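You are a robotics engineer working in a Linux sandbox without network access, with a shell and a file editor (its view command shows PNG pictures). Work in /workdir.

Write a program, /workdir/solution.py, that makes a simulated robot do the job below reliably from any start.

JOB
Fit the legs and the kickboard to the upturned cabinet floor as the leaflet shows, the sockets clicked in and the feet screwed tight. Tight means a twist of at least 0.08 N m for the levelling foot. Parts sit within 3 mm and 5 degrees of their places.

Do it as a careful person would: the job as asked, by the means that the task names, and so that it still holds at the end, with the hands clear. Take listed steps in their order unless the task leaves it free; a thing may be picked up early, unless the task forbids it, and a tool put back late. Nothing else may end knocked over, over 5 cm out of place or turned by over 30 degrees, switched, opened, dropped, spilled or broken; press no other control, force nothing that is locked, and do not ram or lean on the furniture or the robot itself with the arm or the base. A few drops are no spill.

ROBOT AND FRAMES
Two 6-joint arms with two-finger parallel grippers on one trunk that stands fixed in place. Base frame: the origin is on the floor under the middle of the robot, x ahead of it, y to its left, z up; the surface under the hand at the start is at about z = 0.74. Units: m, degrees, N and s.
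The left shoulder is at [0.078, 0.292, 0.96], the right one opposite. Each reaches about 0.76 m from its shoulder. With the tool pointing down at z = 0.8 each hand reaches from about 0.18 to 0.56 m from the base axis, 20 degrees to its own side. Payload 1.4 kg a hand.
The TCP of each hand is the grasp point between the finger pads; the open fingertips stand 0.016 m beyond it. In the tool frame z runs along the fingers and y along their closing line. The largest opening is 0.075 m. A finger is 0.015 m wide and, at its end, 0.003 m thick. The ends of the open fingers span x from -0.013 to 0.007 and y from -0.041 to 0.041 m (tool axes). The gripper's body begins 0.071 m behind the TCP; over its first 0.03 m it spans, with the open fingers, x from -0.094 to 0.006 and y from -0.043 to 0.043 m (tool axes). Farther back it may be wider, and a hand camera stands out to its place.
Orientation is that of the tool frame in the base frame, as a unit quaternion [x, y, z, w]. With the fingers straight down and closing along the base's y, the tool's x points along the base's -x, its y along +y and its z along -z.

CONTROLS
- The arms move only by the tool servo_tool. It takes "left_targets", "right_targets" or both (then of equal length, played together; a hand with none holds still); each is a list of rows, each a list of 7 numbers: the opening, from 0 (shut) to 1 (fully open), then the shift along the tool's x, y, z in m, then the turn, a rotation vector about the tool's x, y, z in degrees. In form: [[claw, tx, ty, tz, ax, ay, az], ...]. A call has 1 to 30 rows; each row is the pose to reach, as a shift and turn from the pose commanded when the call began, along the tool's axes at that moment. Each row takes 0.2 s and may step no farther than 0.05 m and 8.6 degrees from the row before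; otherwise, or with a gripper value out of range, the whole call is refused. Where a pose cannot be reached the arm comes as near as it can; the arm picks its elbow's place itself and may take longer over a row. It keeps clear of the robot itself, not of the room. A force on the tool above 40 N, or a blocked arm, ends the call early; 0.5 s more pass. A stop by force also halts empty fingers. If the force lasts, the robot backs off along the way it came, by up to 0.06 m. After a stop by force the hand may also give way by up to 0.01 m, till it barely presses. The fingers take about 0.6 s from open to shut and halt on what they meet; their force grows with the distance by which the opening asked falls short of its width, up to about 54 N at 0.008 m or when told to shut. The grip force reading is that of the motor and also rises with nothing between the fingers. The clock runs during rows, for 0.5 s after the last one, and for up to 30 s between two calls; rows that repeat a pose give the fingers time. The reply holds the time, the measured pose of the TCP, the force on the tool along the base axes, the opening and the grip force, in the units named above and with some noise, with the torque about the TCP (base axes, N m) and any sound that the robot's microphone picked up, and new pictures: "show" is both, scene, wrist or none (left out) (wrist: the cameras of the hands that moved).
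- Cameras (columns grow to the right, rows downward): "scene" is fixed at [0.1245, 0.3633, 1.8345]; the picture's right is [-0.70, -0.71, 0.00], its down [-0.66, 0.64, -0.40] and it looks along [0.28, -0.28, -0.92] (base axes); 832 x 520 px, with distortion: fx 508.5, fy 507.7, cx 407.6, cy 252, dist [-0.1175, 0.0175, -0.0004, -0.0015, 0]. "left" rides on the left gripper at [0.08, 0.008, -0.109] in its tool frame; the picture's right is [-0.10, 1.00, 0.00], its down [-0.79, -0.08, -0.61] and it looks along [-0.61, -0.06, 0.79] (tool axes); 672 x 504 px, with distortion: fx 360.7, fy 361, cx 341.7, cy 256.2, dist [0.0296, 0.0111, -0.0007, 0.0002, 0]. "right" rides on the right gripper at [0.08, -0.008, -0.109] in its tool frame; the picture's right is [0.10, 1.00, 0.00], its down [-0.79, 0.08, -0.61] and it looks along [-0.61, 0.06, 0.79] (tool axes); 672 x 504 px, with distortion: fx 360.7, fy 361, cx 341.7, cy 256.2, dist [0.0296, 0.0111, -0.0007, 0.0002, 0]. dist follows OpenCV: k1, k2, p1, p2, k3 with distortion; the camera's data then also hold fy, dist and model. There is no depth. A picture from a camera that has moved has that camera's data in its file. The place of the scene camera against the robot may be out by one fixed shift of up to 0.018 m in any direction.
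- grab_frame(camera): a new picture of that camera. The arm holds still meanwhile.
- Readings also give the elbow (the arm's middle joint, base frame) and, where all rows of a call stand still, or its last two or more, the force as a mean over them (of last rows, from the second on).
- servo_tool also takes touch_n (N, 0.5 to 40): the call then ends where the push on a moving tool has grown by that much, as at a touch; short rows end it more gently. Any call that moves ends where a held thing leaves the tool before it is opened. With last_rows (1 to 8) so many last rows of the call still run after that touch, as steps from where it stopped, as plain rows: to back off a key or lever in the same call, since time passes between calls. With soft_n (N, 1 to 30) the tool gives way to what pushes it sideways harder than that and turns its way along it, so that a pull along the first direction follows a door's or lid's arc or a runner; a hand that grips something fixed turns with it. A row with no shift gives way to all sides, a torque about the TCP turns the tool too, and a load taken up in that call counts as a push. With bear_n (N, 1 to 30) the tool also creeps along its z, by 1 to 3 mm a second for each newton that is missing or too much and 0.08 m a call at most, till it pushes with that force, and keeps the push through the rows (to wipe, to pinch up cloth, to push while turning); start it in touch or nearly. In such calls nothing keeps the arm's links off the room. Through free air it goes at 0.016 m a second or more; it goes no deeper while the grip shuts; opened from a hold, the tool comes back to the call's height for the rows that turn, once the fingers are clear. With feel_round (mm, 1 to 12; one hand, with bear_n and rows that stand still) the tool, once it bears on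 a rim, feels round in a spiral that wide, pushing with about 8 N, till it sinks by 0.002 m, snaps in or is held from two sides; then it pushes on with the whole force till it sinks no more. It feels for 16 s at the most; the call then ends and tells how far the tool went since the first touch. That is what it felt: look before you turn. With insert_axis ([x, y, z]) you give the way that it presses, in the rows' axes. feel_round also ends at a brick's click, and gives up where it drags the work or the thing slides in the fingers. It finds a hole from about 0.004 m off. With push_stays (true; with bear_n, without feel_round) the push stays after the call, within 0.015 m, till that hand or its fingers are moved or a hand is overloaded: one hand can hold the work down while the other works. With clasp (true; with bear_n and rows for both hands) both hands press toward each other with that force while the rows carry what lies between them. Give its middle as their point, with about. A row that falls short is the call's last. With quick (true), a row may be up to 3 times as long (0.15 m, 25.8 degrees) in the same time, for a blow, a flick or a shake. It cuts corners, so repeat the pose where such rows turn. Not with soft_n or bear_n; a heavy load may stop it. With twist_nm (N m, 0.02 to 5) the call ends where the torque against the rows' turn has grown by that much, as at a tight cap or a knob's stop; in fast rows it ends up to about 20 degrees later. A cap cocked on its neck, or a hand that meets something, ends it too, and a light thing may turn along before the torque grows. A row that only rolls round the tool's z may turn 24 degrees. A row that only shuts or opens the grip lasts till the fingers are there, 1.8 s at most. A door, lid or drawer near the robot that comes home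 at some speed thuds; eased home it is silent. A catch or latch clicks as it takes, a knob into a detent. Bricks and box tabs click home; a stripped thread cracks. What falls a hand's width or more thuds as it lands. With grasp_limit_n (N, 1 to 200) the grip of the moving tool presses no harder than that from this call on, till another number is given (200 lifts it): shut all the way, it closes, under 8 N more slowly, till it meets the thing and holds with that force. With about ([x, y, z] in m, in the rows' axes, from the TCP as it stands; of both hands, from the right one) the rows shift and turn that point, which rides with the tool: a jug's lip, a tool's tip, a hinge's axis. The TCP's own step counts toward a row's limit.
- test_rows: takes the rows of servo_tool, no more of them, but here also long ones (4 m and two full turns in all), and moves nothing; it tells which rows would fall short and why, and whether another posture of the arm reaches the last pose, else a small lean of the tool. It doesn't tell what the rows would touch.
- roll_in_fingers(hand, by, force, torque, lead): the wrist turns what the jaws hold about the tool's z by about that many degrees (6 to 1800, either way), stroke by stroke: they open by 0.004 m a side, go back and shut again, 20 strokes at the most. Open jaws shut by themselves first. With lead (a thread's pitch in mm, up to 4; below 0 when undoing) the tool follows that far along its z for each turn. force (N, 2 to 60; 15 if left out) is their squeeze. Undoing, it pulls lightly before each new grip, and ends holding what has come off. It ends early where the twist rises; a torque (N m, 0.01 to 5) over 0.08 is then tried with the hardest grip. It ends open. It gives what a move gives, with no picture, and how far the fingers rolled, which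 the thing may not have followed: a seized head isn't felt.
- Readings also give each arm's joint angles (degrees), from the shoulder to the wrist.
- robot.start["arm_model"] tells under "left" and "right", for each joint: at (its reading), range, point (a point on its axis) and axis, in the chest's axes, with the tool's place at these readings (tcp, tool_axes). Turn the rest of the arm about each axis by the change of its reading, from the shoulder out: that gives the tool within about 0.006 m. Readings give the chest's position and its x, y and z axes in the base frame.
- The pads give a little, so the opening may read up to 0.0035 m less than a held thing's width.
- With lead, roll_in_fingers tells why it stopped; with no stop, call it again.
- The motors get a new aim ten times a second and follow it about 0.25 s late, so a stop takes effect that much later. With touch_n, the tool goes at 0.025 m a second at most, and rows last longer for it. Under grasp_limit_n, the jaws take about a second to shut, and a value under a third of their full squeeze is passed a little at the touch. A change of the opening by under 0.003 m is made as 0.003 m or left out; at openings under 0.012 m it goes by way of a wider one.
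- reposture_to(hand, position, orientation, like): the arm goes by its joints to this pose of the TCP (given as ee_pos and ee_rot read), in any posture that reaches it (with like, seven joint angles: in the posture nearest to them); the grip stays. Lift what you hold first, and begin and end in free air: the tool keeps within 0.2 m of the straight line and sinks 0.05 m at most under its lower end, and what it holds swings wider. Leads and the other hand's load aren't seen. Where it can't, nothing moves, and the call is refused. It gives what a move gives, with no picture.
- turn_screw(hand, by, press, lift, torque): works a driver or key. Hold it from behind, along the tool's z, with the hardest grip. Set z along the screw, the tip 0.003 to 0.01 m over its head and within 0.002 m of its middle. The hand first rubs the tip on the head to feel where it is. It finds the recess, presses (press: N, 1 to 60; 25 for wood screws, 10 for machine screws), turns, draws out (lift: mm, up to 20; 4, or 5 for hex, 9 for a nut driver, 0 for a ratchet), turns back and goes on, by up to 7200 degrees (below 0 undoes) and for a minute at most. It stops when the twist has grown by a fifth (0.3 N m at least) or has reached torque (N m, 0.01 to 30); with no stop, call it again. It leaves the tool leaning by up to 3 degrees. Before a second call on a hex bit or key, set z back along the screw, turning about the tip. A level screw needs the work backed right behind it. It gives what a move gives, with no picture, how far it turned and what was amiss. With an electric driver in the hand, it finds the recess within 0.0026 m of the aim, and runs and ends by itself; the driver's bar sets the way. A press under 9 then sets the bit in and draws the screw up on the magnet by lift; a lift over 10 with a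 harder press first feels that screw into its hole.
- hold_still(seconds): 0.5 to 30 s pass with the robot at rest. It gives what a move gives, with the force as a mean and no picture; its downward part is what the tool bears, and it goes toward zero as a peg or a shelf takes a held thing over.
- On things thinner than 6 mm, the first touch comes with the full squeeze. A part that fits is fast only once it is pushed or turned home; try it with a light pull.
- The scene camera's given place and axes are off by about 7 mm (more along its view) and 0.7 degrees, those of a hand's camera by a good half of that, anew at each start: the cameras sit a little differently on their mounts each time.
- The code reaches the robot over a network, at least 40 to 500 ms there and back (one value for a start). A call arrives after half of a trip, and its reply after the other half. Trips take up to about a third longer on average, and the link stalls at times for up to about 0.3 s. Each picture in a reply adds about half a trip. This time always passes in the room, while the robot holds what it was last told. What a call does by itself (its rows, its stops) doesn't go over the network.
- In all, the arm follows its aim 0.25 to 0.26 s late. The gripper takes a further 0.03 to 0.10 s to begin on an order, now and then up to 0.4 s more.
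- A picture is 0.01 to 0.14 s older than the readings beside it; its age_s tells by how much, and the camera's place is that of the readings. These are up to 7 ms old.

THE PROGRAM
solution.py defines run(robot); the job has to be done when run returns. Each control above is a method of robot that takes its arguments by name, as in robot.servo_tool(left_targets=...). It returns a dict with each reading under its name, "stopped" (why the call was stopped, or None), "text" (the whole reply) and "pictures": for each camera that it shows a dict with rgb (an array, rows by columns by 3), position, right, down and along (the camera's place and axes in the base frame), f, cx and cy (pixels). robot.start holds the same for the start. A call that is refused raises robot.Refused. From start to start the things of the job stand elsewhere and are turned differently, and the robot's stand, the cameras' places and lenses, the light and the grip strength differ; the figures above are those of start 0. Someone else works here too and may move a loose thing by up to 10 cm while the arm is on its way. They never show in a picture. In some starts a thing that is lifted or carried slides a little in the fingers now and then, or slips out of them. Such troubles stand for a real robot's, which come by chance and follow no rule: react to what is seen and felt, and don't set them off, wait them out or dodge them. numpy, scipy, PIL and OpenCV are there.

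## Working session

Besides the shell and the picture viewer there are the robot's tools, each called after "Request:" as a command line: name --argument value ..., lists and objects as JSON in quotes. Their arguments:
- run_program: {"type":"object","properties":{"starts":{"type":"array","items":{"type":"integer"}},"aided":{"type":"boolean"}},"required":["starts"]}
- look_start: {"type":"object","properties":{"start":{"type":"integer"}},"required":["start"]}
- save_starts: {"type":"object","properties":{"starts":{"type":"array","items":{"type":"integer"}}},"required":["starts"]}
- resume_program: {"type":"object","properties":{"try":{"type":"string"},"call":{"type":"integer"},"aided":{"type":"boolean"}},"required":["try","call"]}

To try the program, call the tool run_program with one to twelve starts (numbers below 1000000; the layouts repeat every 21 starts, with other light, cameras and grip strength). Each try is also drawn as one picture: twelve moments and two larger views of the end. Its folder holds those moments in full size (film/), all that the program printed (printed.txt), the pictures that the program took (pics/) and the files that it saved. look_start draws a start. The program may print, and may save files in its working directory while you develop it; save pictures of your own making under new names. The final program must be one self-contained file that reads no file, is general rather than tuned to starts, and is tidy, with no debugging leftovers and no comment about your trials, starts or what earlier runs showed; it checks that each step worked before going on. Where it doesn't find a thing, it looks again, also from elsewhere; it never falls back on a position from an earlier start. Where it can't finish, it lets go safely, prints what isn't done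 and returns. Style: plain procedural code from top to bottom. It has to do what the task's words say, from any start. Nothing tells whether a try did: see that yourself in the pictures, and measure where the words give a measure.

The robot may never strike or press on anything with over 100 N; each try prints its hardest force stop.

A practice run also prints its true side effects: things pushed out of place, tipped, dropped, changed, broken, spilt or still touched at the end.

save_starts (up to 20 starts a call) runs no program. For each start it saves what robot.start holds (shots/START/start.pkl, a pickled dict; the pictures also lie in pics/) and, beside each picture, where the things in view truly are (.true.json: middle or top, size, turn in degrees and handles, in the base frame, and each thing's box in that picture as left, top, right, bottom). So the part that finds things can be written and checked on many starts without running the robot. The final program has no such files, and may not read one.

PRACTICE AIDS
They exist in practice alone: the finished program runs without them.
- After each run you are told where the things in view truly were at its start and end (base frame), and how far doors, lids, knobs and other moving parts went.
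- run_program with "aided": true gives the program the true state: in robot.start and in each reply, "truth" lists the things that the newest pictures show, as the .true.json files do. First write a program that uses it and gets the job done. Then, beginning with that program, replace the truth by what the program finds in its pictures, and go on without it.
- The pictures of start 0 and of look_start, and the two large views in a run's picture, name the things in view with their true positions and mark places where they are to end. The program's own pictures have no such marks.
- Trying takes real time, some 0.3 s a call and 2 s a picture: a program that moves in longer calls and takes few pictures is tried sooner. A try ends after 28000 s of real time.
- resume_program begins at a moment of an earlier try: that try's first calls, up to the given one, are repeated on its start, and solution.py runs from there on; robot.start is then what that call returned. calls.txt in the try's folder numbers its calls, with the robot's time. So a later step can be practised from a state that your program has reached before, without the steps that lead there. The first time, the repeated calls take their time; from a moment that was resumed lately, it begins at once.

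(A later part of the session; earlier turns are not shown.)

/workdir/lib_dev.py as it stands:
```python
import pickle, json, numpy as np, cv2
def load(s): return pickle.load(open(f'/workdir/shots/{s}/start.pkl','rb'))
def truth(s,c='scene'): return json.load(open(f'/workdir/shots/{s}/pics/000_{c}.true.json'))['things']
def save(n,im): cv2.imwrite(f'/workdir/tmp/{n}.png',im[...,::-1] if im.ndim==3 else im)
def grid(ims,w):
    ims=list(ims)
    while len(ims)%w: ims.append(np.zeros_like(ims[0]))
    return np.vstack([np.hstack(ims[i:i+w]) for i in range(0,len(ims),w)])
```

```bash
cd /workdir; cat src/p50_calibration.py src/p60_grasping.py
```

```text
# ---------------------------------------------------------------- the floor, and calibration by it

FLOOR_TOP = TABLE + 0.016
SEATS = np.array([(-115, -75, 0), (115, -75, 0), (-115, 52, 0), (115, 52, 0)]) * MM
HOLES = np.array([seat + (x * MM, y * MM, 0) for seat in SEATS for x, y in PEGS])


def camera_at(hand, q, way, errors):
    tool = inverse(STANCE[hand]) @ tool_at(hand, q + joint_error(hand, q, way, errors))
    return stance_of(hand, errors) @ tool @ frame(turn_of(errors[9:12]), errors[6:9]) @ ARMS[hand]["seat"]


def place_view(view):
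    """Put a hand camera's view where the present calibration has it."""
    hand, errors = view["hand"], ARMS[view["hand"]]["errors"]
    view["pose"] = camera_at(hand, view["q"], view["way"], errors)
    view["tool"] = tool_at(hand, view["q"] + joint_error(hand, view["q"], view["way"], errors))
    view["own"] = hand_things(view["tool"], view["opening"]) + view["beside"]
    return view


def arm_things(hand):
    """Shapes that cover an arm in the other hand's pictures."""
    balls = rough_balls(hand, posture(hand))
    return hand_things(tool_now(hand), ARMS[hand]["opening"]) + [
        {"kind": "link", "pose": frame(place=ball[:3])} for ball in np.delete(balls, 7, 0)]


def hand_view(hand, reply=None):
    """The view in a reply, or a new one."""
    pictures = reply["pictures"] if reply else {}
    if hand not in pictures:
        pictures = WORLD["robot"].grab_frame(camera=hand)["pictures"]
    arm = ARMS[hand]
    view = make_view(pictures[hand], None, WORLD["white"][hand])
    q = joints_for(hand, STANCE[hand] @ picture_pose(pictures[hand]) @ inverse(arm["seat"]))
    return place_view(dict(view, hand=hand, q=q, way=arm["way"], opening=arm["opening"],
                           beside=arm_things(other_hand(hand))))


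def view_from(hand, q):
    """The view that a posture would give, without a new picture."""
    view = make_view(ARMS[hand]["picture"], None, WORLD["white"][hand])
    return place_view(dict(view, hand=hand, q=as_read(hand, q), way=0.0,
                           opening=ARMS[hand]["opening"], beside=arm_things(other_hand(hand))))


def floor_things(pose):
    return [{"kind": "floor", "pose": pose}] + [
        {"kind": "holes", "pose": pose @ frame(place=seat)} for seat in SEATS]


def dark_dots(view, height, radius):
    """Pixels of the dark dots that could be round holes of that radius at that height."""
    grey = cv2.GaussianBlur(view["rgb"].mean(2), (0, 0), 0.7)
    size = 2 * int(radius * view["f"][0] / (view["pose"][2, 3] - height) * 1.6) + 7
    ground = cv2.morphologyEx(grey, cv2.MORPH_CLOSE,
                              cv2.getStructuringElement(cv2.MORPH_ELLIPSE, (size, size)))
    _, _, stats, middles = cv2.connectedComponentsWithStats((grey < 0.72 * ground).astype(np.uint8))
    rays = to_rays(view, middles)
    depth = (view["pose"][2, 3] - height) / np.maximum(-rays[:, 2], 0.05)
    area = np.pi * (radius * view["f"][0] / depth) ** 2 * np.maximum(-rays[:, 2], 0.05)
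    filled = stats[:, 4] > 0.4 * stats[:, 2] * stats[:, 3]
    return middles[filled & (stats[:, 4] > 0.3 * area) & (stats[:, 4] < 2.5 * area)]


def floor_guesses(view):
    """Floor poses that would explain the holes in a view, the likeliest first."""
    pixels = dark_dots(view, FLOOR_TOP, 0.0047)
    if len(pixels) < 6:
        return []
    dots = on_level(view, pixels, FLOOR_TOP)
    first, second = np.nonzero(np.triu(np.abs(cdist(dots, dots) - 0.0566) < 0.008))
    middles = (dots[first] + dots[second]) / 2
    middles = middles[(np.abs(cdist(middles, dots) - 0.0283) < 0.005).sum(1) >= 3]
    found = {}
    for (a, b), (k, l) in product(combinations(middles, 2), permutations(SEATS, 2)):
        if abs(np.linalg.norm(a - b) / np.linalg.norm(k - l) - 1) < 0.12:
            turn = rot_z(np.arctan2(*(b - a)[1::-1]) - np.arctan2(*(l - k)[1::-1]))
            pose = frame(turn, (a + b) / 2 - turn @ (k + l) / 2)
            apart = cdist(apply(pose, HOLES), dots)
            holes = np.nonzero(apart.min(1) < 0.014)[0]
            if len(holes) >= 6:
                found[tuple(zip(holes, apart.argmin(1)[holes]))] = pose
    guesses = []
    for pairs in sorted(found, key=len, reverse=True)[:6]:
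        holes, seen = np.array(pairs).T
        pose = found[pairs]
        for width in (8, 4, 2, 1, 1):
            points = apply(pose, HOLES[holes])
            miss = pixels[seen] - project(view, points)
            weight = np.tile(1 / (1 + (miss ** 2).sum(1) / width ** 2), 2)
            rows = np.vstack([edge_rows(view, points, np.tile(normal, (len(points), 1)), pose[:3, 3])
                              for normal in np.eye(2)])
            pose = moved(pose, np.linalg.solve((rows.T * weight) @ rows
                                               + np.diag(spread(10, 2) ** -2),
                                               rows.T @ (weight * miss.T.ravel())))
        guesses.append(pose)
    return guesses


def sight_floor(view):
    """The floor's fit in a view: from where it is known to be, else from its holes."""
    others = [t for t in obstacles(WORLD["floor"]) if t["kind"] in SHAPES]
    slack = spread(15, 2) if view["hand"] else spread(20, 1)
    if WORLD["floor"]:
        fit = fit_edges([view], floor_things(WORLD["floor"]["pose"]), others, slack, (8, 4, 2, 2))
        if fit["share"] > 0.7 and fit["count"] > 80:
            return fit
    fits = [fit_edges([view], floor_things(guess), others, slack, (8, 4, 2))
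            for guess in floor_guesses(view)]
    fits = [fit for fit in fits if fit["share"] > 0.58 and fit["count"] > 60]
    return max(fits, key=lambda fit: fit["count"] * fit["share"], default=None)


def balance_white(view, pose):
    """Scale a camera's colours so that the floor comes out white."""
    spots = apply(pose, box(np.linspace(-0.16, 0.16, 17), np.linspace(-0.11, 0.11, 12), [0]))
    pixels = project(view, spots)
    pixels = pixels[inside_picture(view, pixels, 2)].astype(int)
    colours = view["rgb"][pixels[:, 1], pixels[:, 0]]
    level = colours.sum(1)
    white = np.median(colours[level >= np.percentile(level, 60)], 0)
    WORLD["white"][view["hand"] or "scene"] *= white
    view["rgb"] /= white


def add_sighting(view, fit):
    """Keep where the floor puts the camera, and how sure that is."""
    arm = fit["pose"][:3, 3] - view["pose"][:3, 3]
    carry = np.block([[np.eye(3), np.cross(arm, np.eye(3)).T], [np.zeros((3, 3)), np.eye(3)]])
    doubt = carry @ np.linalg.inv(fit["info"] / 4 + np.diag(spread(50, 10) ** -2)) @ carry.T
    rows = jacobian(view["hand"], view["q"], view["pose"][:3, 3])
    doubt += rows @ rows.T * (0.06 * DEG) ** 2 + np.diag(spread(0.2, 0.03) ** 2)
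    WORLD["sightings"].append({
        "hand": view["hand"], "q": view["q"], "way": view["way"],
        "camera": inverse(fit["pose"]) @ view["pose"],
        "weight": np.linalg.cholesky(np.linalg.inv(doubt)).T})


def calibrate():
    """Fit both arms' errors and the floor's place to all sightings."""
    start = WORLD["floor"]["pose"]
    count = len(ERRORS)
    groups = [(hand, k * count, {key: np.array([s[key] for s in WORLD["sightings"]
                                                 if s["hand"] == hand])
                                 for key in ("q", "way", "camera", "weight")})
              for k, hand in enumerate(HANDS)]

    def floor_of(x):
        return frame(rot_z(yaw_of(start) + 0.1 * x[-1]),
                     (*(start[:2, 3] + 0.1 * x[-3:-1]), FLOOR_TOP))

    def misses(x):
        parts = [x]
        for hand, at, seen in groups:
            if len(seen["q"]):
                cameras = camera_at(hand, seen["q"], seen["way"],
                                    ERRORS + ERROR_SPREAD * x[at:at + count])
                miss = (seen["weight"] @ step_between(cameras, floor_of(x) @ seen["camera"])[..., None])
                parts.append((miss / (1 + (miss ** 2).sum(1, keepdims=True) / 40) ** 0.35).ravel())
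        return np.concatenate(parts)

    x = np.concatenate([(ARMS[hand]["errors"] - ERRORS) / ERROR_SPREAD for hand in HANDS]
                       + [np.zeros(3)])
    x = least_squares(misses, x, method="lm", max_nfev=12 * len(x), xtol=1e-4, ftol=1e-4).x
    for hand, at, _ in groups:
        ARMS[hand]["errors"] = ERRORS + ERROR_SPREAD * x[at:at + count]
        STANCE[hand] = stance_of(hand, ARMS[hand]["errors"])
    move_floor(floor_of(x))


def move_floor(pose):
    change = pose @ inverse(WORLD["floor"]["pose"])
    for thing in WORLD["things"]:
        if "seat" in thing:
            thing["pose"] = change @ thing["pose"]
    WORLD["floor"]["pose"] = pose


def know_floor(view, fit):
    """Begin with a level floor where a first view has it."""
    eye, place = view["pose"][:3, 3], fit["pose"][:3, 3]
    place = eye + (place - eye) * (FLOOR_TOP - eye[2]) / (place[2] - eye[2])
    WORLD["floor"] = {"kind": "floor", "pose": frame(rot_z(yaw_of(fit["pose"])), place)}
    WORLD["things"].append(WORLD["floor"])


def lookouts(hand, point, distances, count, wide=1.0):
    """Random postures from which the hand's camera has the point clear of the fingers."""
    random = WORLD["random"]
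    bearing = np.arctan2(*(point - SHOULDER[hand])[1::-1])
    turns = hand_turn(bearing + wide * random.uniform(-80, 80, count) * DEG,
                      random.uniform(-35, 40, count) * DEG,
                      wide * random.uniform(-35, 35, count) * DEG)
    spots = np.c_[wide * random.uniform(-0.3, 0.3, count), random.uniform(-0.42, -0.15, count),
                  np.ones(count)]
    spots = apply(ARMS[hand]["seat"], unit(spots) * random.uniform(*distances, (count, 1)))
    postures = joints_for(hand, frame(turns, point - (turns @ spots[..., None])[..., 0]))
    return postures[leeway(postures) > 3 * DEG]


def high_and_clear(hand, postures, height):
    """Those postures that keep the hand above all that may stand on the table."""
    tips = apply(tool_at(hand, postures), hand_balls(WIDEST)[:, :3])
    postures = postures[(tips[..., 2] - 0.8 * np.maximum(tips[..., 0] - 0.55, 0)).min(1) > height]
    return postures[room(hand, postures) > 0.04]


def calibration_tour(hand, count=12):
    """Look at the floor from postures that differ as much as they can."""
    middle = WORLD["floor"]["pose"][:3, 3] if WORLD["floor"] else np.array([0.38, 0.06, FLOOR_TOP])
    postures = high_and_clear(hand, lookouts(hand, middle, (0.28, 0.42), 3000), 0.935)
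    scale = np.array([3.0, 1.5, 1.0, 1.0, 1.5, 0.7])
    chosen = [np.argmin(np.abs((postures - np.median(postures, 0)) * scale).sum(1))]
    while len(chosen) < count:
        chosen.append(np.argmax(cdist(postures * scale, postures[chosen] * scale).min(1)))
    todo, seen = list(postures[chosen]), 0
    while todo:
        near = int(np.argmin([np.abs(q - posture(hand)).sum() for q in todo])) if seen else 0
        view = hand_view(hand, travel(hand, todo.pop(near), rest=2, show="wrist"))
        fit = sight_floor(view)
        if fit is None:
            continue
        if not WORLD["floor"]:
            know_floor(view, fit)
        if not seen:
            balance_white(view, fit["pose"])
        seen += 1
        add_sighting(view, fit)
        calibrate()
        WORLD["views"].append(view)
    if seen < count // 2:
        raise RuntimeError("the %s camera doesn't find the cabinet floor" % hand)


# ---------------------------------------------------------------- planning moves

PAD = np.array([-0.002, 0.0, 0.008])
# Per part: its width in the fingers, how low on it their tips may go, the least height of the
# pads' middle, and the grip force.
HOLDS = {"socket": (0.046, 0.0185, 0.027, 200), "leg": (0.032, 0.05, 0.06, 200),
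         "clip": (0.042, 0.003, 0.008, 22), "foot": (0.053, 0.042, 0.054, 200),
         "board": (0.016, 0.093, 0.1, 200)}
# Per part: its height over the floor when it is home, how far above that it enters, and how
# far off it may be there.
FITS = {"socket": (-0.010, 0.010, 0.0013), "leg": (0.0057, 0.0223, 0.002),
        "clip": (0.028, 0.073, 0.0013), "foot": (0.0703, 0.030, 0.002),
        "board": (0.0, 0.032, 0.002)}
TURNS = {"socket": 4, "leg": 4, "clip": 1, "foot": 12, "board": 1}


def grips_of(kind):
    """Tool poses, in a part's frame, that hold it."""
    alongs, yaws, pitches = [0], np.arange(0, 360, 7.5), np.arange(-40, 81, 5)
    if kind == "clip":
        yaws = yaws[np.abs(yaws % 180 - 90) < 24]
    if kind == "board":
        alongs, yaws, pitches = np.arange(-40, 41, 20), [0, 180], np.arange(-30, 40, 3)
    along, yaw, pitch = np.array(list(product(alongs, yaws * np.array(DEG), pitches * DEG))).T
    turns = hand_turn(yaw, pitch)
    depth = -(turns @ (np.array([(-0.010, 0, 0.016), (0.007, 0, 0.016)]) - PAD).T)[:, 2].min(1)
    height = np.maximum(HOLDS[kind][1] + depth, HOLDS[kind][2])
    return frame(turns, np.c_[along * MM, 0 * along, height]) @ frame(place=-PAD)


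GRIPS = {kind: grips_of(kind) for kind in HOLDS}


def home_of(kind, seat, turn=0.0):
    """A part's fitted pose in the floor's frame."""
    place = np.array([0, 0.0995, 0]) if kind == "board" else SEATS[seat]
    return frame(rot_z(turn), place + FITS[kind][0] * UP)


def open_width(kind):
    return float(np.clip(HOLDS[kind][0] + 0.02, 0.045, WIDEST))


def backed_off(tools, distance):
    """Tool poses drawn back, halfway between straight up and along the fingers."""
    return shifted(tools, distance * unit(UP - tools[..., :3, 2]))


def strain(hand, tools, opening, things, rise=0.035):
    """What it costs the hand to work at each tool pose and over it; infinite where it can't."""
    shape, tools = tools.shape[:-2], tools.reshape(-1, 4, 4)
    q, above = joints_for(hand, tools), joints_for(hand, shifted(tools, rise * UP))
    keep = np.nonzero((leeway(q) > 1.5 * DEG) & (leeway(above) > -1 * DEG))[0]
    gap = np.full(len(tools), 1.0)
    for postures in (q, joints_for(hand, backed_off(tools, 0.025)), above):
        if len(keep):
            gap[keep] = np.minimum(gap[keep], clearance(hand, postures[keep], opening, things))
            keep = keep[gap[keep] > 0]
    cost = np.full(len(tools), np.inf)
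    q, wrist = q[keep], chain(hand, q[keep])[1][:, 3:5, :2]
    cost[keep] = (np.linalg.norm(wrist - apply(tools[keep], PAD)[:, None, :2], axis=-1).sum(1)
                  + 0.02 * np.abs(q[:, 5]) + 0.03 * np.maximum(1 - leeway(q) / (10 * DEG), 0)
                  + 0.5 * np.maximum(48 * DEG - np.minimum(q, above[keep])[:, 2], 0)
                  + 15 * np.maximum(0.003 - gap[keep], 0))
    return cost.reshape(shape)


def seat_costs(hand, thing, seat):
    """Per turn of the part and grip, the cost of fitting it at a seat."""
    kind = thing["kind"]
    things = [t for t in obstacles(thing) if t.get("seat") != seat or kind == "leg"]
    turns = np.arange(TURNS[kind]) * 2 * np.pi / TURNS[kind]
    grips = GRIPS[kind]
    upright = grips[:, 2, 2] < -np.cos((29 if kind == "socket" else 41) * DEG)
    costs = np.full((len(turns), len(grips)), np.inf)
    tools = (WORLD["floor"]["pose"] @ home_of(kind, seat, turns))[:, None] @ grips[upright]
    costs[:, upright] = strain(hand, tools, open_width(kind), things, FITS[kind][1] + 0.012)
    costs[costs > (0.2 if kind == "socket" else 0.34)] = np.inf
    return turns, costs


def pick_costs(hand, thing, poses=None, grips=slice(None)):
    """Per grip, the cost of taking a part from where it is, or from each of these poses."""
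    kind = thing["kind"]
    tools = (thing["pose"] if poses is None else poses[:, None]) @ GRIPS[kind][grips]
    return 0.4 * strain(hand, tools, open_width(kind), obstacles(thing))


def direct_plan(things, seats):
    """The first move of the cheapest way to share the parts out to the seats, if there is one."""
    table, plans = np.full((len(things), len(seats)), 1.0), {}
    for hand in HANDS:
        picks = [pick_costs(hand, thing) for thing in things]
        for j, seat in enumerate(seats):
            turns, costs = seat_costs(hand, things[0], seat)
            for i, thing in enumerate(things):
                total = picks[i] + costs
                turn, grip = np.unravel_index(total.argmin(), total.shape)
                if total.min() < table[i, j]:
                    table[i, j] = total.min()
                    plans[i, j] = {"hand": hand, "thing": thing, "seat": seat, "turn": turns[turn],
                                   "grip": GRIPS[thing["kind"]][grip]}
    pairs = [pair for pair in zip(*linear_sum_assignment(table)) if pair in plans]
    return plans[min(pairs, key=lambda pair: table[pair])] if pairs else None


# ---------------------------------------------------------------- taking parts

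def drawn(*but):
    return [t for t in obstacles(*but) if t["kind"] in SHAPES]


def measure(view, thing, slack, reaches=(22, 11, 5, 3, 2)):
    fit = fit_edges([view], [thing], drawn(thing), slack, reaches)
    if thing["kind"] == "foot" and 0.3 < fit["share"] < 0.85:
        turned = [dict(thing, pose=fit["pose"] @ frame(rot_z(turn * DEG))) for turn in (-10, 10)]
        fit = max([fit] + [fit_edges([view], [t], drawn(thing), slack, (4, 3, 2)) for t in turned],
                  key=lambda fit: fit["share"])
    dbg_fit("m", [view], [thing], drawn(thing), fit)  #D
    return fit


def standing(pose, height):
    return frame(rot_z(yaw_of(pose)), (*pose[:2, 3], height))


def pick(plan):
    """Take a part up, looking at it on the way down. Tells whether it was where the plan had it."""
    hand, thing = plan["hand"], plan["thing"]
    kind, expected = thing["kind"], thing["pose"]
    reply = travel(hand, joints_for(hand, backed_off(expected @ plan["grip"], 0.05)),
                   claw=open_width(kind) / WIDEST, rest=2, show="wrist")
    fit = measure(hand_view(hand, reply), thing, np.r_[0.02, 0.02, 0.002, 0.003, 0.003, 0.2])
    if fit["share"] < 0.55:
        raise RuntimeError("the %s isn't where it was" % kind)
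    pose = fit["pose"]
    thing["pose"] = frame(pose[:3, :3], (*pose[:2, 3], expected[2, 3]))
    if np.abs(step_between(expected, thing["pose"]) / spread(5, 10)).max() > 1:
        return False
    tool = frame(expected[:3, :3], pose[:3, 3]) @ plan["grip"]
    unhindered(hand, glide(hand, backed_off(tool, 0.02), 0.3, rest=0))
    for _ in range(3):
        run_in(hand, joints_for(hand, tool))
        if np.linalg.norm(tool_now(hand)[:3, 3] - tool[:3, 3]) < 0.0025:
            break
    dbg_arm("at grasp", hand, tool)  #D
    set_claw(hand, 0.0, 6, grasp_limit_n=HOLDS[kind][3])
    dbg_arm("shut", hand, tool)  #D
    if abs(ARMS[hand]["opening"] + 0.001 - HOLDS[kind][0]) > 0.004:
        raise RuntimeError("the fingers missed the %s" % kind)
    grip = inverse(tool_now(hand)) @ pose
    grip[1, 3] -= apply(grip, apply(plan["grip"], PAD))[1]
    ARMS[hand]["held"] = {"thing": thing, "grip": grip}
    unhindered(hand, glide(hand, shifted(tool_now(hand), 0.035 * UP)))
    return True


def part_now(hand):
    return tool_now(hand) @ ARMS[hand]["held"]["grip"]


def tool_for(hand, part):
    return part @ inverse(ARMS[hand]["held"]["grip"])


def let_go(hand, rise):
    """Open without strain on the part, and draw the hand up. Returns the view from there."""
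    thing = ARMS[hand]["held"]["thing"]
    follow(hand, posture(hand), free=False)
    thing["pose"], tool = part_now(hand), tool_now(hand)
    ARMS[hand]["held"] = None
    set_claw(hand, open_width(thing["kind"]))
    dbg_arm("open", hand, tool)  #D
    goal = next(pose for pose in (shifted(tool, rise * UP), backed_off(tool, rise), tool)
                if pose is tool or leeway(joints_for(hand, pose)) > -2 * DEG)
    return hand_view(hand, glide(hand, goal, 0.4, rest=2, show="wrist"))
```

```bash
cd /workdir; cat src/p70_fitting.py src/p80_board.py; cat hooks.py exp5.py exp7.py
```

```text
# ---------------------------------------------------------------- fitting parts

SURE = {"socket": 0.82, "leg": 0.82, "clip": 0.72, "foot": 0.72}


def fitted(kind, seat):
    return next((t for t in WORLD["things"] if t["kind"] == kind and t.get("seat") == seat), None)


def floor_near(view, seat, others):
    """The floor's pose as a view has it, weighted toward one seat."""
    things = floor_things(WORLD["floor"]["pose"])
    things.insert(0, things.pop(seat + 1))
    things += [t for t in obstacles() if "seat" in t and t["kind"] in ("socket", "leg")]
    others = drawn(WORLD["floor"], *things) + others
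    fit = fit_edges([view], things, others, np.r_[0.006, 0.006, 0.002, 0.005, 0.005, 0.02],
                    (10, 5, 3, 2))
    dbg_fit("floor", [view], things, others, fit)  #D
    if fit["share"] < 0.55 or fit["count"] < 25:
        raise RuntimeError("the cabinet floor isn't where it was")
    move_floor(standing(fit["pose"], FLOOR_TOP) @ frame(place=-SEATS[seat]))
    return fit["pose"] @ frame(place=-SEATS[seat])


def sight_home(view, seat, target):
    """The held part's fitted pose as a view has it; target gives it in the floor's frame."""
    held = ARMS[view["hand"]]["held"]
    held["thing"]["pose"] = view["tool"] @ held["grip"]
    return floor_near(view, seat, [held["thing"]]) @ target


def measure_grip(view, search=True):
    """Find how the part sits in the fingers; it may have slid or swung. Tells if it was found."""
    held = ARMS[view["hand"]]["held"]
    kind, fits = held["thing"]["kind"], []
    slides = np.arange(0, 0.043 if kind == "leg" else 0.015, 0.007)
    for swing, slide in product((0, 10, -10, 20, -20), slides) if search else [(0, 0)]:
        pose = view["tool"] @ frame(rot_y(swing * DEG)) @ held["grip"]
        thing = {"kind": kind, "pose": shifted(pose, -slide * UP)}
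        fits.append(measure(view, thing, np.r_[0.004, 0.004, 0.004, 0.04, 0.04, 0.05]))
        if fits[-1]["share"] > SURE[kind]:
            break
    fit = max(fits, key=lambda fit: fit["share"])
    found = fit["share"] > SURE[kind] - 0.2 * search
    if found:
        held["grip"] = inverse(view["tool"]) @ fit["pose"]
    return found


def over(home, height):
    return home @ frame(place=np.multiply.outer(height, UP))


def showing_place(hand, part):
    """A posture near to that pose of the held part, where its outline shows best."""
    held = ARMS[hand]["held"]
    shifts = prism(circle(0.06, 10), 0, 0.015)
    postures = joints_for(hand, tool_for(hand, shifted(part, shifts)))
    scores = np.where((leeway(postures) > -2 * DEG) & (room(hand, postures) > 0.008), 0.0, -1.0)
    for k in np.nonzero(scores == 0)[0]:
        view = view_from(hand, postures[k])
        thing = {"kind": held["thing"]["kind"], "pose": view["tool"] @ held["grip"]}
        channels = visible_edges(view, [thing], drawn(), 10)[2]
        scores[k] = (1 / (channels ** 2).sum(1)).sum()
    return postures[scores.argmax()]


def line_up(hand, home):
    """Measure the held part beside its seat."""
    kind = ARMS[hand]["held"]["thing"]["kind"]
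    goal = showing_place(hand, over(home, FITS[kind][1] + 0.018))
    view = hand_view(hand, travel(hand, goal, rest=2, show="wrist"))
    if not measure_grip(view):
        raise RuntimeError("the %s isn't in the fingers as it was" % kind)
    if height_over(hand, home) < FITS[kind][1] + 0.01:
        glide(hand, shifted(tool_now(hand), (FITS[kind][1] + 0.02 - height_over(hand, home)) * UP))


def hover(hand, seat, target, home):
    """Bring the held part to just over the rim. Returns its fitted pose and whether it is true.

    The second joint alone lets the part down the last bit, so the part waits on that joint's arc.
    """
    kind = ARMS[hand]["held"]["thing"]["kind"]
    rim = over(home, FITS[kind][1])
    drop = jacobian(hand, posture(hand), rim[:3, 3])[:3, 1]
    drop /= -drop[2]
    reply = run_in(hand, joints_for(hand, tool_for(hand, shifted(rim, -0.0025 * drop))), show="wrist")
    for trims in range(4):
        view = hand_view(hand, reply)
        if kind == "socket":
            measure_grip(view, False)
        home = sight_home(view, seat, target)
        place = part_now(hand)[:3, 3]
        miss = place - over(home, FITS[kind][1])[:3, 3]
        height, miss = miss[2], miss + miss[2] * drop
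        dbg("hover", kind, trims, height / MM, (miss / MM).round(1))  #D
        if height < 0.005 and np.linalg.norm(miss) < FITS[kind][2]:
            return home, True
        if trims == 3 or not 0.0005 < height < 0.005 or np.linalg.norm(miss) > 0.005:
            return home, False
        reply = trim(hand, place, miss, show="wrist")


def enter(hand, seat, turn):
    """Let the held part down on its seat until it sinks in. Returns its fitted pose."""
    kind = ARMS[hand]["held"]["thing"]["kind"]
    rim, depth = FITS[kind][1], 0.005 if kind == "socket" else 0.008
    target = home_of(kind, seat, turn)
    if kind in ("clip", "foot"):
        leg = inverse(WORLD["floor"]["pose"]) @ fitted("leg", seat)["pose"]
        target[:2, 3] = apply(leg, 0.095 * UP)[:2]
    home = WORLD["floor"]["pose"] @ target
    for attempt in range(12):
        if attempt % 4 == 0:
            if attempt:
                glide(hand, shifted(tool_now(hand), 0.018 * UP), 0.3)
            line_up(hand, home)
        home, true = hover(hand, seat, target, home)
        if not true:
            continue
        follow(hand, posture(hand) + (0, 0.7 * DEG, 0, 0, 0, 0), free=False)
        dbg_part("dropped", hand, over(home, rim))  #D
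        view = hand_view(hand, lower(hand, home, rim - depth, 0, show="wrist"))
        home = sight_home(view, seat, target)
        miss = apply(inverse(over(home, rim)), part_now(hand)[:3, 3])
        dbg_part("landed %d" % attempt, hand, over(home, rim))  #D
        if miss[2] < -0.4 * depth or (kind == "socket" and np.hypot(*miss[:2]) < 0.0008):
            return home
    raise RuntimeError("the %s doesn't go into its place" % kind)


def lower(hand, home, height, force, side=0.0, step=0.002, **options):
    """Take the held part down to a height over its fitted pose, with a push of that force."""
    start = height_over(hand, home)
    heights = np.linspace(start, height, int(abs(start - height) / step) + 3)[1:]
    postures = joints_for(hand, tool_for(hand, over(home, heights)))
    load = jacobian(hand, postures[-1], home[:3, 3])[:3].T @ (side - force * UP)
    reply = follow(hand, postures, 1.0, load=load, free=False, rest=2, **options)
    dbg_part("lower %.0f %s" % (height / MM, force), hand, home)  #D
    return reply


def height_over(hand, home):
    return apply(inverse(home), part_now(hand)[:3, 3])[2]


def widest_stroke(hand, top, things):
    """Tool turns for the widest clockwise stroke about a foot, with as little pitch as will do."""
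    bearing = np.arctan2(*(top - SHOULDER[hand])[1::-1])
    best, most = [], 0
    for pitch in np.arange(0, 42, 4) * DEG:
        turns = hand_turn(bearing + np.arange(90, -91, -6) * DEG, pitch)
        tools = frame(turns, top) @ frame(place=-PAD)
        labels, count = ndimage.label(strain(hand, tools, WIDEST, things, 0.012) < 0.4)
        for label in range(1, count + 1):
            worth = (labels == label).sum() * np.exp(-pitch / (45 * DEG))
            if worth > most:
                best, most = turns[labels == label], worth
    return best


# ---------------------------------------------------------------- the kickboard

def leaned(pose, lean):
    """The board's pose when its top is drawn toward the robot; its stand tips along."""
    side = np.sign(pose[0, 1])
    rise = 0.029 * np.sin(np.maximum(lean - 8 * DEG, 0))
    return shifted(pose @ frame(rot_x(side * lean)), np.multiply.outer(rise, UP))


def caging(pose, lean, grip):
    """The tool pose that has the board's top between open fingers before it is leaned."""
    pad = apply(grip, PAD)
    start, end = apply(pose, pad), apply(leaned(pose, lean), pad)
    place = start + (end - start) * min(1.0, 0.014 / (np.linalg.norm(end - start) + 1e-9))
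    tool = leaned(pose, lean + 0.3 * max(lean - 8 * DEG, 0)) @ grip
    return frame(tool[:3, :3], place) @ frame(place=-PAD)


def board_plan(board):
    leans = np.arange(0, 25, 2) * DEG
    best = None
    for hand in HANDS:
        costs = pick_costs(hand, board, leaned(board["pose"], leans)) + 0.4 * leans[:, None]
        costs = costs + seat_costs(hand, board, 0)[1] + 2 * np.abs(apply(GRIPS["board"], PAD)[:, 0])
        lean, grip = np.unravel_index(costs.argmin(), costs.shape)
        if costs.min() < (best["cost"] if best else np.inf):
            best = {"hand": hand, "thing": board, "cost": costs.min(), "lean": leans[lean],
                    "grip": GRIPS["board"][grip]}
    return best


def take_board(plan):
    hand, board = plan["hand"], plan["thing"]
    tool = caging(board["pose"], plan["lean"], plan["grip"])
    travel(hand, joints_for(hand, backed_off(tool, 0.04)), claw=1.0)
    unhindered(hand, glide(hand, tool, 0.3, rest=2))
    dbg_arm("caged", hand, tool)  #D
    pose = leaned(board["pose"], plan["lean"])
    set_claw(hand, 0.05)
    glide(hand, pose @ plan["grip"], 0.1, claw=0.4, free=False)
    dbg_arm("leaned", hand, pose @ plan["grip"])  #D
    set_claw(hand, 0.0, 6, grasp_limit_n=HOLDS["board"][3], show="both")
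    dbg_arm("shut", hand, pose @ plan["grip"])  #D
    if abs(ARMS[hand]["opening"] + 0.001 - HOLDS["board"][0]) > 0.004:
        raise RuntimeError("the fingers missed the board")
    grip = inverse(plan["grip"])
    ARMS[hand]["held"] = {"thing": board, "grip": grip}
    loosen(hand, 1.0)
    weight = jacobian(hand, posture(hand), apply(pose, 0.057 * UP))[:3].T @ (4 * UP)
    ARMS[hand]["drag"][:, 0] += weight / STIFFNESS
    unhindered(hand, glide(hand, shifted(tool_now(hand), 0.045 * UP), 0.15, show="both"))
    dbg_arm("lifted", hand)  #D


def best_lookout(hand, things, points):
    """A clear posture from which the camera measures the things best at these points."""
    postures = lookouts(hand, points.mean(0), (0.2, 0.36), 2500)
    postures = postures[room(hand, postures) > 0.035][:40]
    doubts = []
    for q in postures:
        view = view_from(hand, q)
        doubt = 0.0
        for group in things:
            edges, normals, _ = visible_edges(view, group, drawn(*sum(things, [])) + sum(
                (other for other in things if other is not group), []), 4, 8.0)
            rows = edge_rows(view, edges, normals, points.mean(0))
            spreads = np.linalg.inv(rows.T @ rows + np.diag(spread(20, 5) ** -2))
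            for point in points - points.mean(0):
                carry = np.c_[np.eye(3), np.cross(point, np.eye(3))]
                doubt += np.trace(carry @ spreads @ carry.T)
        doubts.append(doubt)
    if not doubts:
        raise RuntimeError("the %s camera has no place to look from" % hand)
    dbg("lookout", len(doubts), np.sqrt(np.sort(doubts)[:3] / len(points)) / MM)  #D
    return postures[np.argmin(doubts)]


def floor_group():
    return floor_things(WORLD["floor"]["pose"]) + [
        t for t in obstacles() if "seat" in t and t["kind"] in ("socket", "leg")]


def watch_board(hand):
    """Measure the held board against the floor with the other hand's camera."""
    view = hand_view(other_hand(hand))
    held = ARMS[hand]["held"]
    board = dict(held["thing"], pose=part_now(hand))
    floor = floor_near(view, 2, [board])
    fit = measure(view, board, spread(10, 4))
    if fit["share"] < 0.55:
        raise RuntimeError("the board isn't in the fingers as it was")
    pose = WORLD["floor"]["pose"] @ inverse(floor) @ fit["pose"]
    held["grip"] = inverse(tool_now(hand)) @ pose
    return WORLD["floor"]["pose"] @ home_of("board", 0)
import pickle as _pk, time as _time, traceback as _tb, os as _os
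np.set_printoptions(suppress=True,linewidth=250,precision=2)
cv2.setNumThreads(1)
_OUT=open('out.txt','w'); _LOG=open('log.pkl','wb'); _N=[0,0]; _os.makedirs('fits',exist_ok=True)
def dbg(*a):
    _OUT.write('%d %.0fs '%(_N[0],WORLD['reply']['clock'])+' '.join('%g'%round(x,2) if isinstance(x,float) else str(x) for x in a)+'\n'); _OUT.flush()
def mmd(step): return np.r_[np.asarray(step[:3])/MM,np.asarray(step[3:])/DEG].round(1)
_KNOWN=('_ee_pos','_ee_rot','_wrist_force','_mean force','_wrist_torque','_opening','_grasp_force','_joint angles','_elbow',' z of')
class _Proxy:
    def __init__(s,r):
        s.r=r; s.start=r.start; s.Refused=r.Refused
        _pk.dump(('start',{a:({c:{x:y for x,y in p.items() if x!='rgb'} for c,p in b.items()} if a=='pictures' else b) for a,b in r.start.items()}),_LOG)
    def __getattr__(s,name):
        def f(**k):
            r=getattr(s.r,name)(**k); _N[0]+=1
            for c,p in r.get('pictures',{}).items(): p['call']=(_N[0],c)
            slim={a:({c:{x:y for x,y in p.items() if x!='rgb'} for c,p in b.items()} if a=='pictures' else b) for a,b in r.items()}
            _pk.dump(('call',_N[0],name,k,slim),_LOG); _LOG.flush()
            ex={a:b for a,b in r.items() if not a.endswith(_KNOWN) and a not in ('text','clock','truth','pictures','chest position','chest axes','stops so far') and b is not None}
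            if ex: dbg('!',name,ex)
            return r
        return f
_make_view=make_view
def make_view(picture,pose,white):
    v=_make_view(picture,pose,white); v['call']=picture.get('call'); v['white']=np.array(white); return v
def slim_view(v): return {k:x for k,x in v.items() if k!='rgb'}
def _draw(view,things,others,size=300):
    pts,n,c=visible_edges(view,list(things),list(others),2,2.0); U=project(view,pts)
    im=(255*np.clip(view['rgb']*.85,0,1)**.6).astype(np.uint8)
    m=project(view,apply(things[0]['pose'],np.vstack([p['points'] for p in SHAPES[things[0]['kind']]]))); m=np.clip(m,0,im.shape[1::-1]); lo,hi=m.min(0),m.max(0); c=(lo+hi)/2; half=max(hi-lo)/2+15
    if half>150: size*=2
    scale=size/2/half; o=c-half
    im=cv2.warpAffine(im,np.array([[scale,0,-o[0]*scale],[0,scale,-o[1]*scale]]),(size,size),flags=cv2.INTER_CUBIC)
    for u in (U-o)*scale: cv2.circle(im,(int(u[0]*16),int(u[1]*16)),10,(255,0,0),-1,cv2.LINE_AA,4)
    return np.ascontiguousarray(im[::-1,::-1]) if view.get('hand') else im
def dbg_fit(tag,views,things,others,fit):
    ch=fit['pose']@inverse(things[0]['pose']); placed=[{'kind':t['kind'],'pose':ch@t['pose']} for t in things]
    sd=np.sqrt(np.diag(np.linalg.inv(fit['info']+np.diag(spread(50,20)**-2.))))
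    dbg('fit',tag,things[0]['kind'],'%.2f'%fit['share'],fit['count'],'d',mmd(step_between(things[0]['pose'],fit['pose'])),'sd',mmd(sd),'at',(fit['pose'][:3,3]/MM).round(1),'%.1f'%(yaw_of(fit['pose'])/DEG),'%.1f'%(tilt_of(fit['pose'])/DEG))
    _pk.dump(('fit',_N[0],tag,[slim_view(v) for v in views],[dict(t) for t in things],[dict(t) for t in others],fit),_LOG); _LOG.flush()
    _N[1]+=1; im=_draw(views[-1],placed,others); cv2.putText(im,'%d %s %.2f'%(_N[0],tag,fit['share']),(3,14),0,.45,(255,255,0),1)
    cv2.imwrite('fits/%04d_%03d_%s_%s.jpg'%(_N[0],_N[1],tag,things[0]['kind']),im[...,::-1])
def dbg_arm(tag,hand,goal=None):
    a=ARMS[hand]; r=WORLD['reply']; T=tool_now(hand)
    dbg(tag,hand[0],'tcp',(T[:3,3]/MM).round(1),*(['err',mmd(step_between(goal,T))] if goal is not None else []),'lag',((a['aim']-a['q'])/DEG).round(1),'F',np.round(r.get(hand+'_mean force',r[hand+'_wrist_force']),1),'T',r[hand+'_wrist_torque'],'o',round(a['opening']/MM,1),r[hand+'_grasp_force'])
def dbg_state(tag=''):
    arms={h:dict(a,picture={k:v for k,v in a['picture'].items() if k!='rgb'}) for h,a in ARMS.items()}
    _pk.dump(('state',_N[0],_pk.dumps(({k:v for k,v in WORLD.items() if k not in ('robot','reply','views')},arms,STANCE)),tag),_LOG); _LOG.flush(); dbg('STATE',tag)
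_STATE=None
def restore(robot):
    import base64
    w,a,st=_pk.loads(base64.b64decode(_STATE[1])); _N[0]=_STATE[0]; WORLD.update(w,robot=robot,reply=robot.start,views=[]); ARMS.update(a); STANCE.update(st)
    for x in ARMS.values(): x['picture']['rgb']=np.zeros((504,672,3),np.uint8)
    dbg('RESUMED')
def _logged(run):
    def wrapped(robot):
        t=_time.process_time()
        try: run(_Proxy(robot))
        except Exception: _OUT.write(_tb.format_exc()); print('CRASH',_tb.format_exc()[-100:])
        dbg_state(); _OUT.write('cpu %.0f s\n'%(_time.process_time()-t)); _OUT.flush()
    return wrapped
_KINDS={'cabinet leg':'leg','leg socket':'socket','levelling foot':'foot','plinth clip':'clip','cabinet floor':'floor','green kickboard':'board'}
def truth_things(reply):
    out=[]
    tr=reply['truth']
    for t in tr:
        k=_KINDS.get(t['name'])
        if not k: continue
        T=frame(rot_z(t['yaw']*DEG),[*t['centre'][:2],t['foot_top_z'][0]])
        if k=='floor': T[2,3]=.756
        if k=='board': T=T@frame(place=(0,.0045,0))
        if k=='clip': T=T@frame(place=(0,-.0115,0))
        out.append({'kind':k,'pose':T,'tilt':t['tilt']})
    return out
def dbg_truth(kind,near,reply=None):
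    r=reply or WORLD['reply']
    if 'truth' not in r: return
    c=[t for t in r['truth'] if _KINDS.get(t['name'])==kind]
    if c:
        t=min(c,key=lambda t:np.linalg.norm(np.array(t['centre'][:2])-near[:2])); dbg('   truth',kind,t['centre'],t['foot_top_z'],'yaw',t['yaw'],'tilt',t['tilt'])
def dbg_part(tag,hand,T):
    a=ARMS[hand]; r=WORLD['reply']
    dbg(tag,'err',*mmd(step_between(T,part_now(hand))),'lag',*((a['aim']-a['q'])/DEG).round(1),'F',*np.round(r.get(hand+'_mean force',r[hand+'_wrist_force']),0),'T',*r[hand+'_wrist_torque'])
def setup(robot,hands):
    begin(robot)
    for h in HANDS:
        v=hand_view(h,robot.start); fit=sight_floor(v)
        if fit and not WORLD['floor']: know_floor(v,fit)
    th=truth_things(robot.start)
    WORLD['things']+=[t for t in th if t['kind']!='floor']
    for h in HANDS: park(h)
    for h in hands:
        calibration_tour(h); park(h)
    retruth()
    dbg('floor',WORLD['floor']['pose'][:3,3]/MM,yaw_of(WORLD['floor']['pose'])/DEG); dbg_truth('floor',np.zeros(2),robot.start)
    WORLD['views']=[]
def retruth():
    th=truth_things(send('left',np.array([ARMS['left']['aim']]),show='scene'))
    G=WORLD['floor']['pose']@inverse([t for t in th if t['kind']=='floor'][0]['pose'])
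    keep=[t for t in WORLD['things'] if 'seat' in t]
    new=[dict(t,pose=G@t['pose']) for t in th if t['kind']!='floor']
    WORLD['things']=[WORLD['floor']]+keep+[t for t in new if not any(k['kind']==t['kind'] and np.linalg.norm(k['pose'][:2,3]-t['pose'][:2,3])<.02 for k in keep)]
def bring(kind,seats):
    for k in range(5):
        p=direct_plan([t for t in WORLD['things'] if t['kind']==kind and 'seat' not in t],seats)
        if not p: dbg('NO PLAN',kind,seats); return None,None,None
        h=p['hand']; dbg('PLAN',kind,p['seat'],h,joints_for(h,p['thing']['pose']@p['grip'])/DEG)
        park(other_hand(h))
        try:
            if pick(p): return h,p['seat'],enter(h,p['seat'],p['turn'])
        except RuntimeError as e:
            dbg('RETRY',str(e))
            if ARMS[h]['held']: raise
            set_claw(h,WIDEST); park(h); retruth()
def done(h,seat,home,rise):
    t=ARMS[h]['held']['thing']; v=let_go(h,rise); dbg_truth(t['kind'],home[:2,3]); t.update(seat=seat); 
    f=measure(v,t,spread(3,3)); dbg('HOME ERR',mmd(step_between(home,f['pose']))); t['pose']=home
    dbg_state(t['kind'])
def free(kind,seats): return [s for s in seats if not fitted(kind,s)]
def run(robot):
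    if _STATE: restore(robot)
    else: setup(robot,HANDS); dbg_state('setup')
    for k in range(2):
        if not free('socket',(2,3)): break
        h,seat,home=bring('socket',free('socket',(2,3))); WORLD['sounds']=''
        if not h: continue
        for f in (8,16,22,28,34):
            lower(h,home,-.0005,f)
            if 'snap' in WORLD['sounds']: break
        done(h,seat,home,.045)
    for k in range(2):
        if not free('leg',(2,3)): break
        h,seat,home=bring('leg',free('leg',(2,3)))
        if not h: continue
        for z,f in ((.002,0),(-.001,4)): lower(h,home,z,f)
        done(h,seat,home,.06)
    for k in range(2):
        if not free('clip',(2,3)): break
        h,seat,home=bring('clip',free('clip',(2,3)))
        if not h: continue
        for z,f in ((.03,0),(.005,0),(-.001,4)): lower(h,home,z,f)
        done(h,seat,home,.11)
    h,seat,home=bring('foot',[3])
    for z,f in ((.02,0),(.014,0),(.01,0)): lower(h,home,z,f,show='wrist'); dbg_truth('foot',home[:2,3])
    done(h,seat,home,.03)
def err(tag,h,home): dbg(tag,mmd(step_between(np.eye(4),inverse(home)@part_now(h))),'lag',((ARMS[h]['aim']-ARMS[h]['q'])/DEG).round(1))
def run(robot):
    restore(robot)
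    for h in HANDS: park(h)
    b=[t for t in WORLD['things'] if t['kind']=='board'][0]
    p=board_plan(b); p['lean']=max(p['lean'],18*DEG); h=p['hand']; w=other_hand(h); dbg('PLAN',h,p['cost'],p['lean']/DEG,joints_for(h,leaned(b['pose'],p['lean'])@p['grip'])/DEG,apply(p['grip'],PAD))
    take_board(p)
    home=WORLD['floor']['pose']@home_of('board',0)
    start=home@frame(place=(0,.015,.036))
    travel(h,joints_for(h,tool_for(h,start)),.4,show='both'); dbg_truth('board',home[:2,3])
    bb=dict(b,pose=part_now(h))
    travel(w,best_lookout(w,[[bb],floor_group()],apply(home,[(-.115,0,.035),(.115,0,.035)])),rest=2)
    home=watch_board(h); err('first',h,home); dbg_state('board')
    for k in range(4):
        run_in(h,joints_for(h,tool_for(h,home@frame(place=(0,.005,.032))))); err('run_in',h,home)
        home=watch_board(h); err('seen',h,home)
        m=step_between(np.eye(4),inverse(home)@part_now(h))
        if abs(m[0])<.0015 and abs(m[5])<.6*DEG and abs(m[4])<1*DEG: break
    side=-1.5*home[:3,1]
    for z,f in ((.028,0),(.022,0),(.014,0),(.006,0),(-.001,2)):
        lower(h,home@frame(place=(0,-.0013 if z>.01 else 0,0)),z,f,side*(z>.01),step=.001); err('lowered %d'%(z*1000),h,home); home=watch_board(h); err('seen',h,home)
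    let_go(h,.04); send(h,np.array([ARMS[h]['aim']]),show='both'); dbg_truth('board',home[:2,3])
```

```bash
cd /workdir; ls runs/025_start0 runs/025_start0/pics; cat runs/025_start0/out.txt | cut -c1-260; cat dev.py; cat build.py
```

```text
runs/025_start0:
calls.txt
film
film.png
fits
log.pkl
out.txt
pics
printed.txt
solution.py

runs/025_start0/pics:
239_right.json
239_right.png
247_left.json
247_left.png
247_scene.json
247_scene.png
248_left.json
248_left.png
248_scene.json
248_scene.png
197 424s RESUMED
199 428s PLAN left 0.12 18 [ 35.79  39.55  83.28  34.97  87.14 -56.07] [0.  0.  0.1]
202 437s caged l tcp [496.9  28.8 859.6] err [-1.1 -3.5  3.8 -0.2 -0.1 -0.6] lag [-0.4  1.2  1.  -1.3  1.  -0.7] F [-0.2 -1.1  2.8] T [0.0, 0.13, 0.0] o 74.8 0
204 441s leaned l tcp [490.3  33.3 854.1] err [ 9.7  0.9 -1.8  0.4 -1.8 -0. ] lag [ 0.6 -1.7  1.4  2.8 -1.3  1.3] F [ 7.6 -3.4 -0.7] T [0.08, 0.03, -0.02] o 30 1.5
205 443s shut l tcp [494.6  33.  855.9] err [14.1  0.6 -0.  -0.1 -2.7  0.7] lag [ 0.8 -1.6  1.4  3.8 -1.6  0.8] F [10.2 -4.3 -0.1] T [0.5, 1.04, 0.18] o 19 54.5
206 446s lifted l tcp [494.9  39.3 864. ] lag [ 1.4 -5.  -4.5  3.6  2.6 -0.8] F [  1.7   5.4 -23.3] T [-0.38, 0.8, -0.02] o 17.6 54.2
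Traceback (most recent call last):
  File "solution.py", line 1697, in wrapped
    try: run(_Proxy(robot))
         ~~~^^^^^^^^^^^^^^^
  File "solution.py", line 1733, in run
    travel(h,joints_for(h,tool_for(h,start)),.4,show='both'); dbg_truth('board',home[:2,3])
    ~~~~~~^^^^^^^^^^^^^^^^^^^^^^^^^^^^^^^^^^^^^^^^^^^^^^^^^^
  File "solution.py", line 958, in travel
    raise RuntimeError("the %s arm has no clear way" % hand)
RuntimeError: the left arm has no clear way
206 446s STATE 
cpu 5 s
import glob as _g, pickle, json, sys
from lib_dev import *
for _f in sorted(_g.glob('/workdir/src/p*.py')): exec(compile(open(_f).read(),_f,'exec'))
np.set_printoptions(suppress=True,linewidth=200,precision=2)
def rep_cam(p):
    U,_,V=np.linalg.svd(np.array([p['right'],p['down'],p['along']]).T); return frame(U@V,p['position'])
def rep_tool(r,h): return frame(Rotation.from_quat(r[h+'_ee_rot']).as_matrix(),r[h+'_ee_pos'])
def draw(view,things,others=(),scale=3,crop=True,size=None,gamma=.7):
    pts,n,c=visible_edges(view,list(things),list(others),2,1.5); U=project(view,pts)
    im=(255*np.clip(view['rgb']*.85,0,1)**gamma).astype(np.uint8)
    if crop:
        m=project(view,apply(things[0]['pose'],np.vstack([p['points'] for p in SHAPES[things[0]['kind']]]))); lo,hi=m.min(0),m.max(0); c=(lo+hi)/2; half=min(max(hi-lo)/2+12,330); scale=(size or 380)/2/half; o=c-half; sz=(size or 380,)*2
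    else: o=np.zeros(2); sz=(int(im.shape[1]*scale),int(im.shape[0]*scale))
    im=cv2.warpAffine(im,np.array([[scale,0,-o[0]*scale],[0,scale,-o[1]*scale]]),sz,flags=cv2.INTER_CUBIC)
    for u in (U-o)*scale: cv2.circle(im,(int(u[0]*16),int(u[1]*16)),10,(255,0,0),-1,cv2.LINE_AA,4)
    return im
def readlog(run):
    f=open(f'/workdir/{run}/log.pkl','rb'); out=[]
    while True:
        try: out.append(pickle.load(f))
        except EOFError: return out
_PM={}
def pic_file(run,call):
    import glob
    if run not in _PM:
        m={}
        for c in ('left','right','scene'):
            fs=sorted(glob.glob(f'/workdir/{run}/pics/*_{c}.png'),key=lambda f:int(f.split('/')[-1].split('_')[0]))
            ns=[0]+[l[1] for l in readlog(run) if l[0]=='call' and c in l[4].get('pictures',{})]
            m.update({(n,c):f for n,f in zip(ns,fs)})
        _PM[run]=m
    return _PM[run][call]
def full_view(run,v):
    return dict(v,rgb=cv2.imread(pic_file(run,v['call'] or (0,v['hand'] or 'scene')))[...,::-1].astype(np.float32)/np.float32(v['white']))
import sys,glob,re,pickle,base64
# build.py release | build.py dev [extra.py ..] [RUN:CALL]
src=''.join(open(f).read() for f in sorted(glob.glob('/workdir/src/p*.py')))
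if sys.argv[1]=='release':
    src=''.join(l for l in src.splitlines(True) if not l.rstrip().endswith('#D')).rstrip()+'\n'
else:
    src+='\n'+open('/workdir/hooks.py').read()
    for a in sys.argv[2:]:
        if ':' in a:
            run,n=a.split(':'); f=open(f'/workdir/runs/{run}/log.pkl','rb')
            while True:
                l=pickle.load(f)
                if l[0]=='state' and l[1]==int(n): break
            src+='\n_STATE=(%d,%r)\n'%(l[1],base64.b64encode(l[2]))
        else: src+='\n'+open(a).read()
    src+='\nrun=_logged(run)\n'
compile(src,'solution.py','exec'); open('/workdir/solution.py','w').write(src); print(len(src.splitlines()),'lines')
```

View /workdir/start0/pics/000_scene.png

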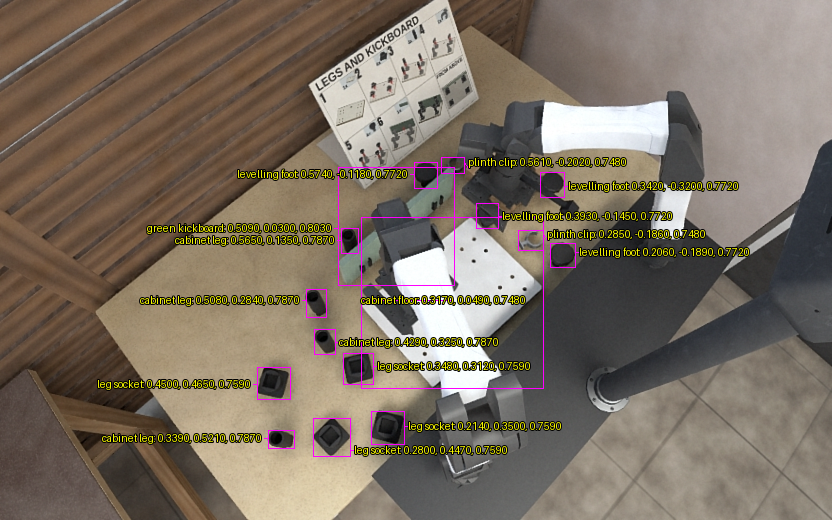

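```bash
cd /workdir; cat runs/025_start0/printed.txt | tail -30 | cut -c1-300; python3 -c "
import cv2,numpy as np
a=cv2.imread('runs/025_start0/pics/247_scene.png');b=cv2.imread('runs/025_start0/pics/248_scene.png');c=cv2.imread('runs/025_start0/pics/247_left.png');d=cv2.imread('runs/025_start0/pics/248_left.png')
A=np.hstack([cv2.resize(x[130:330,290:510],(672,610),interpolation=cv2.INTER_CUBIC) for x in (a,b)]);B=np.hstack([c[::-1,::-1],d[::-1,::-1]])
cv2.imwrite('tmp/a.png',np.vstack([A,B]))"
```

```text
CRASH aise RuntimeError("the %s arm has no clear way" % hand)
RuntimeError: the left arm has no clear way
```

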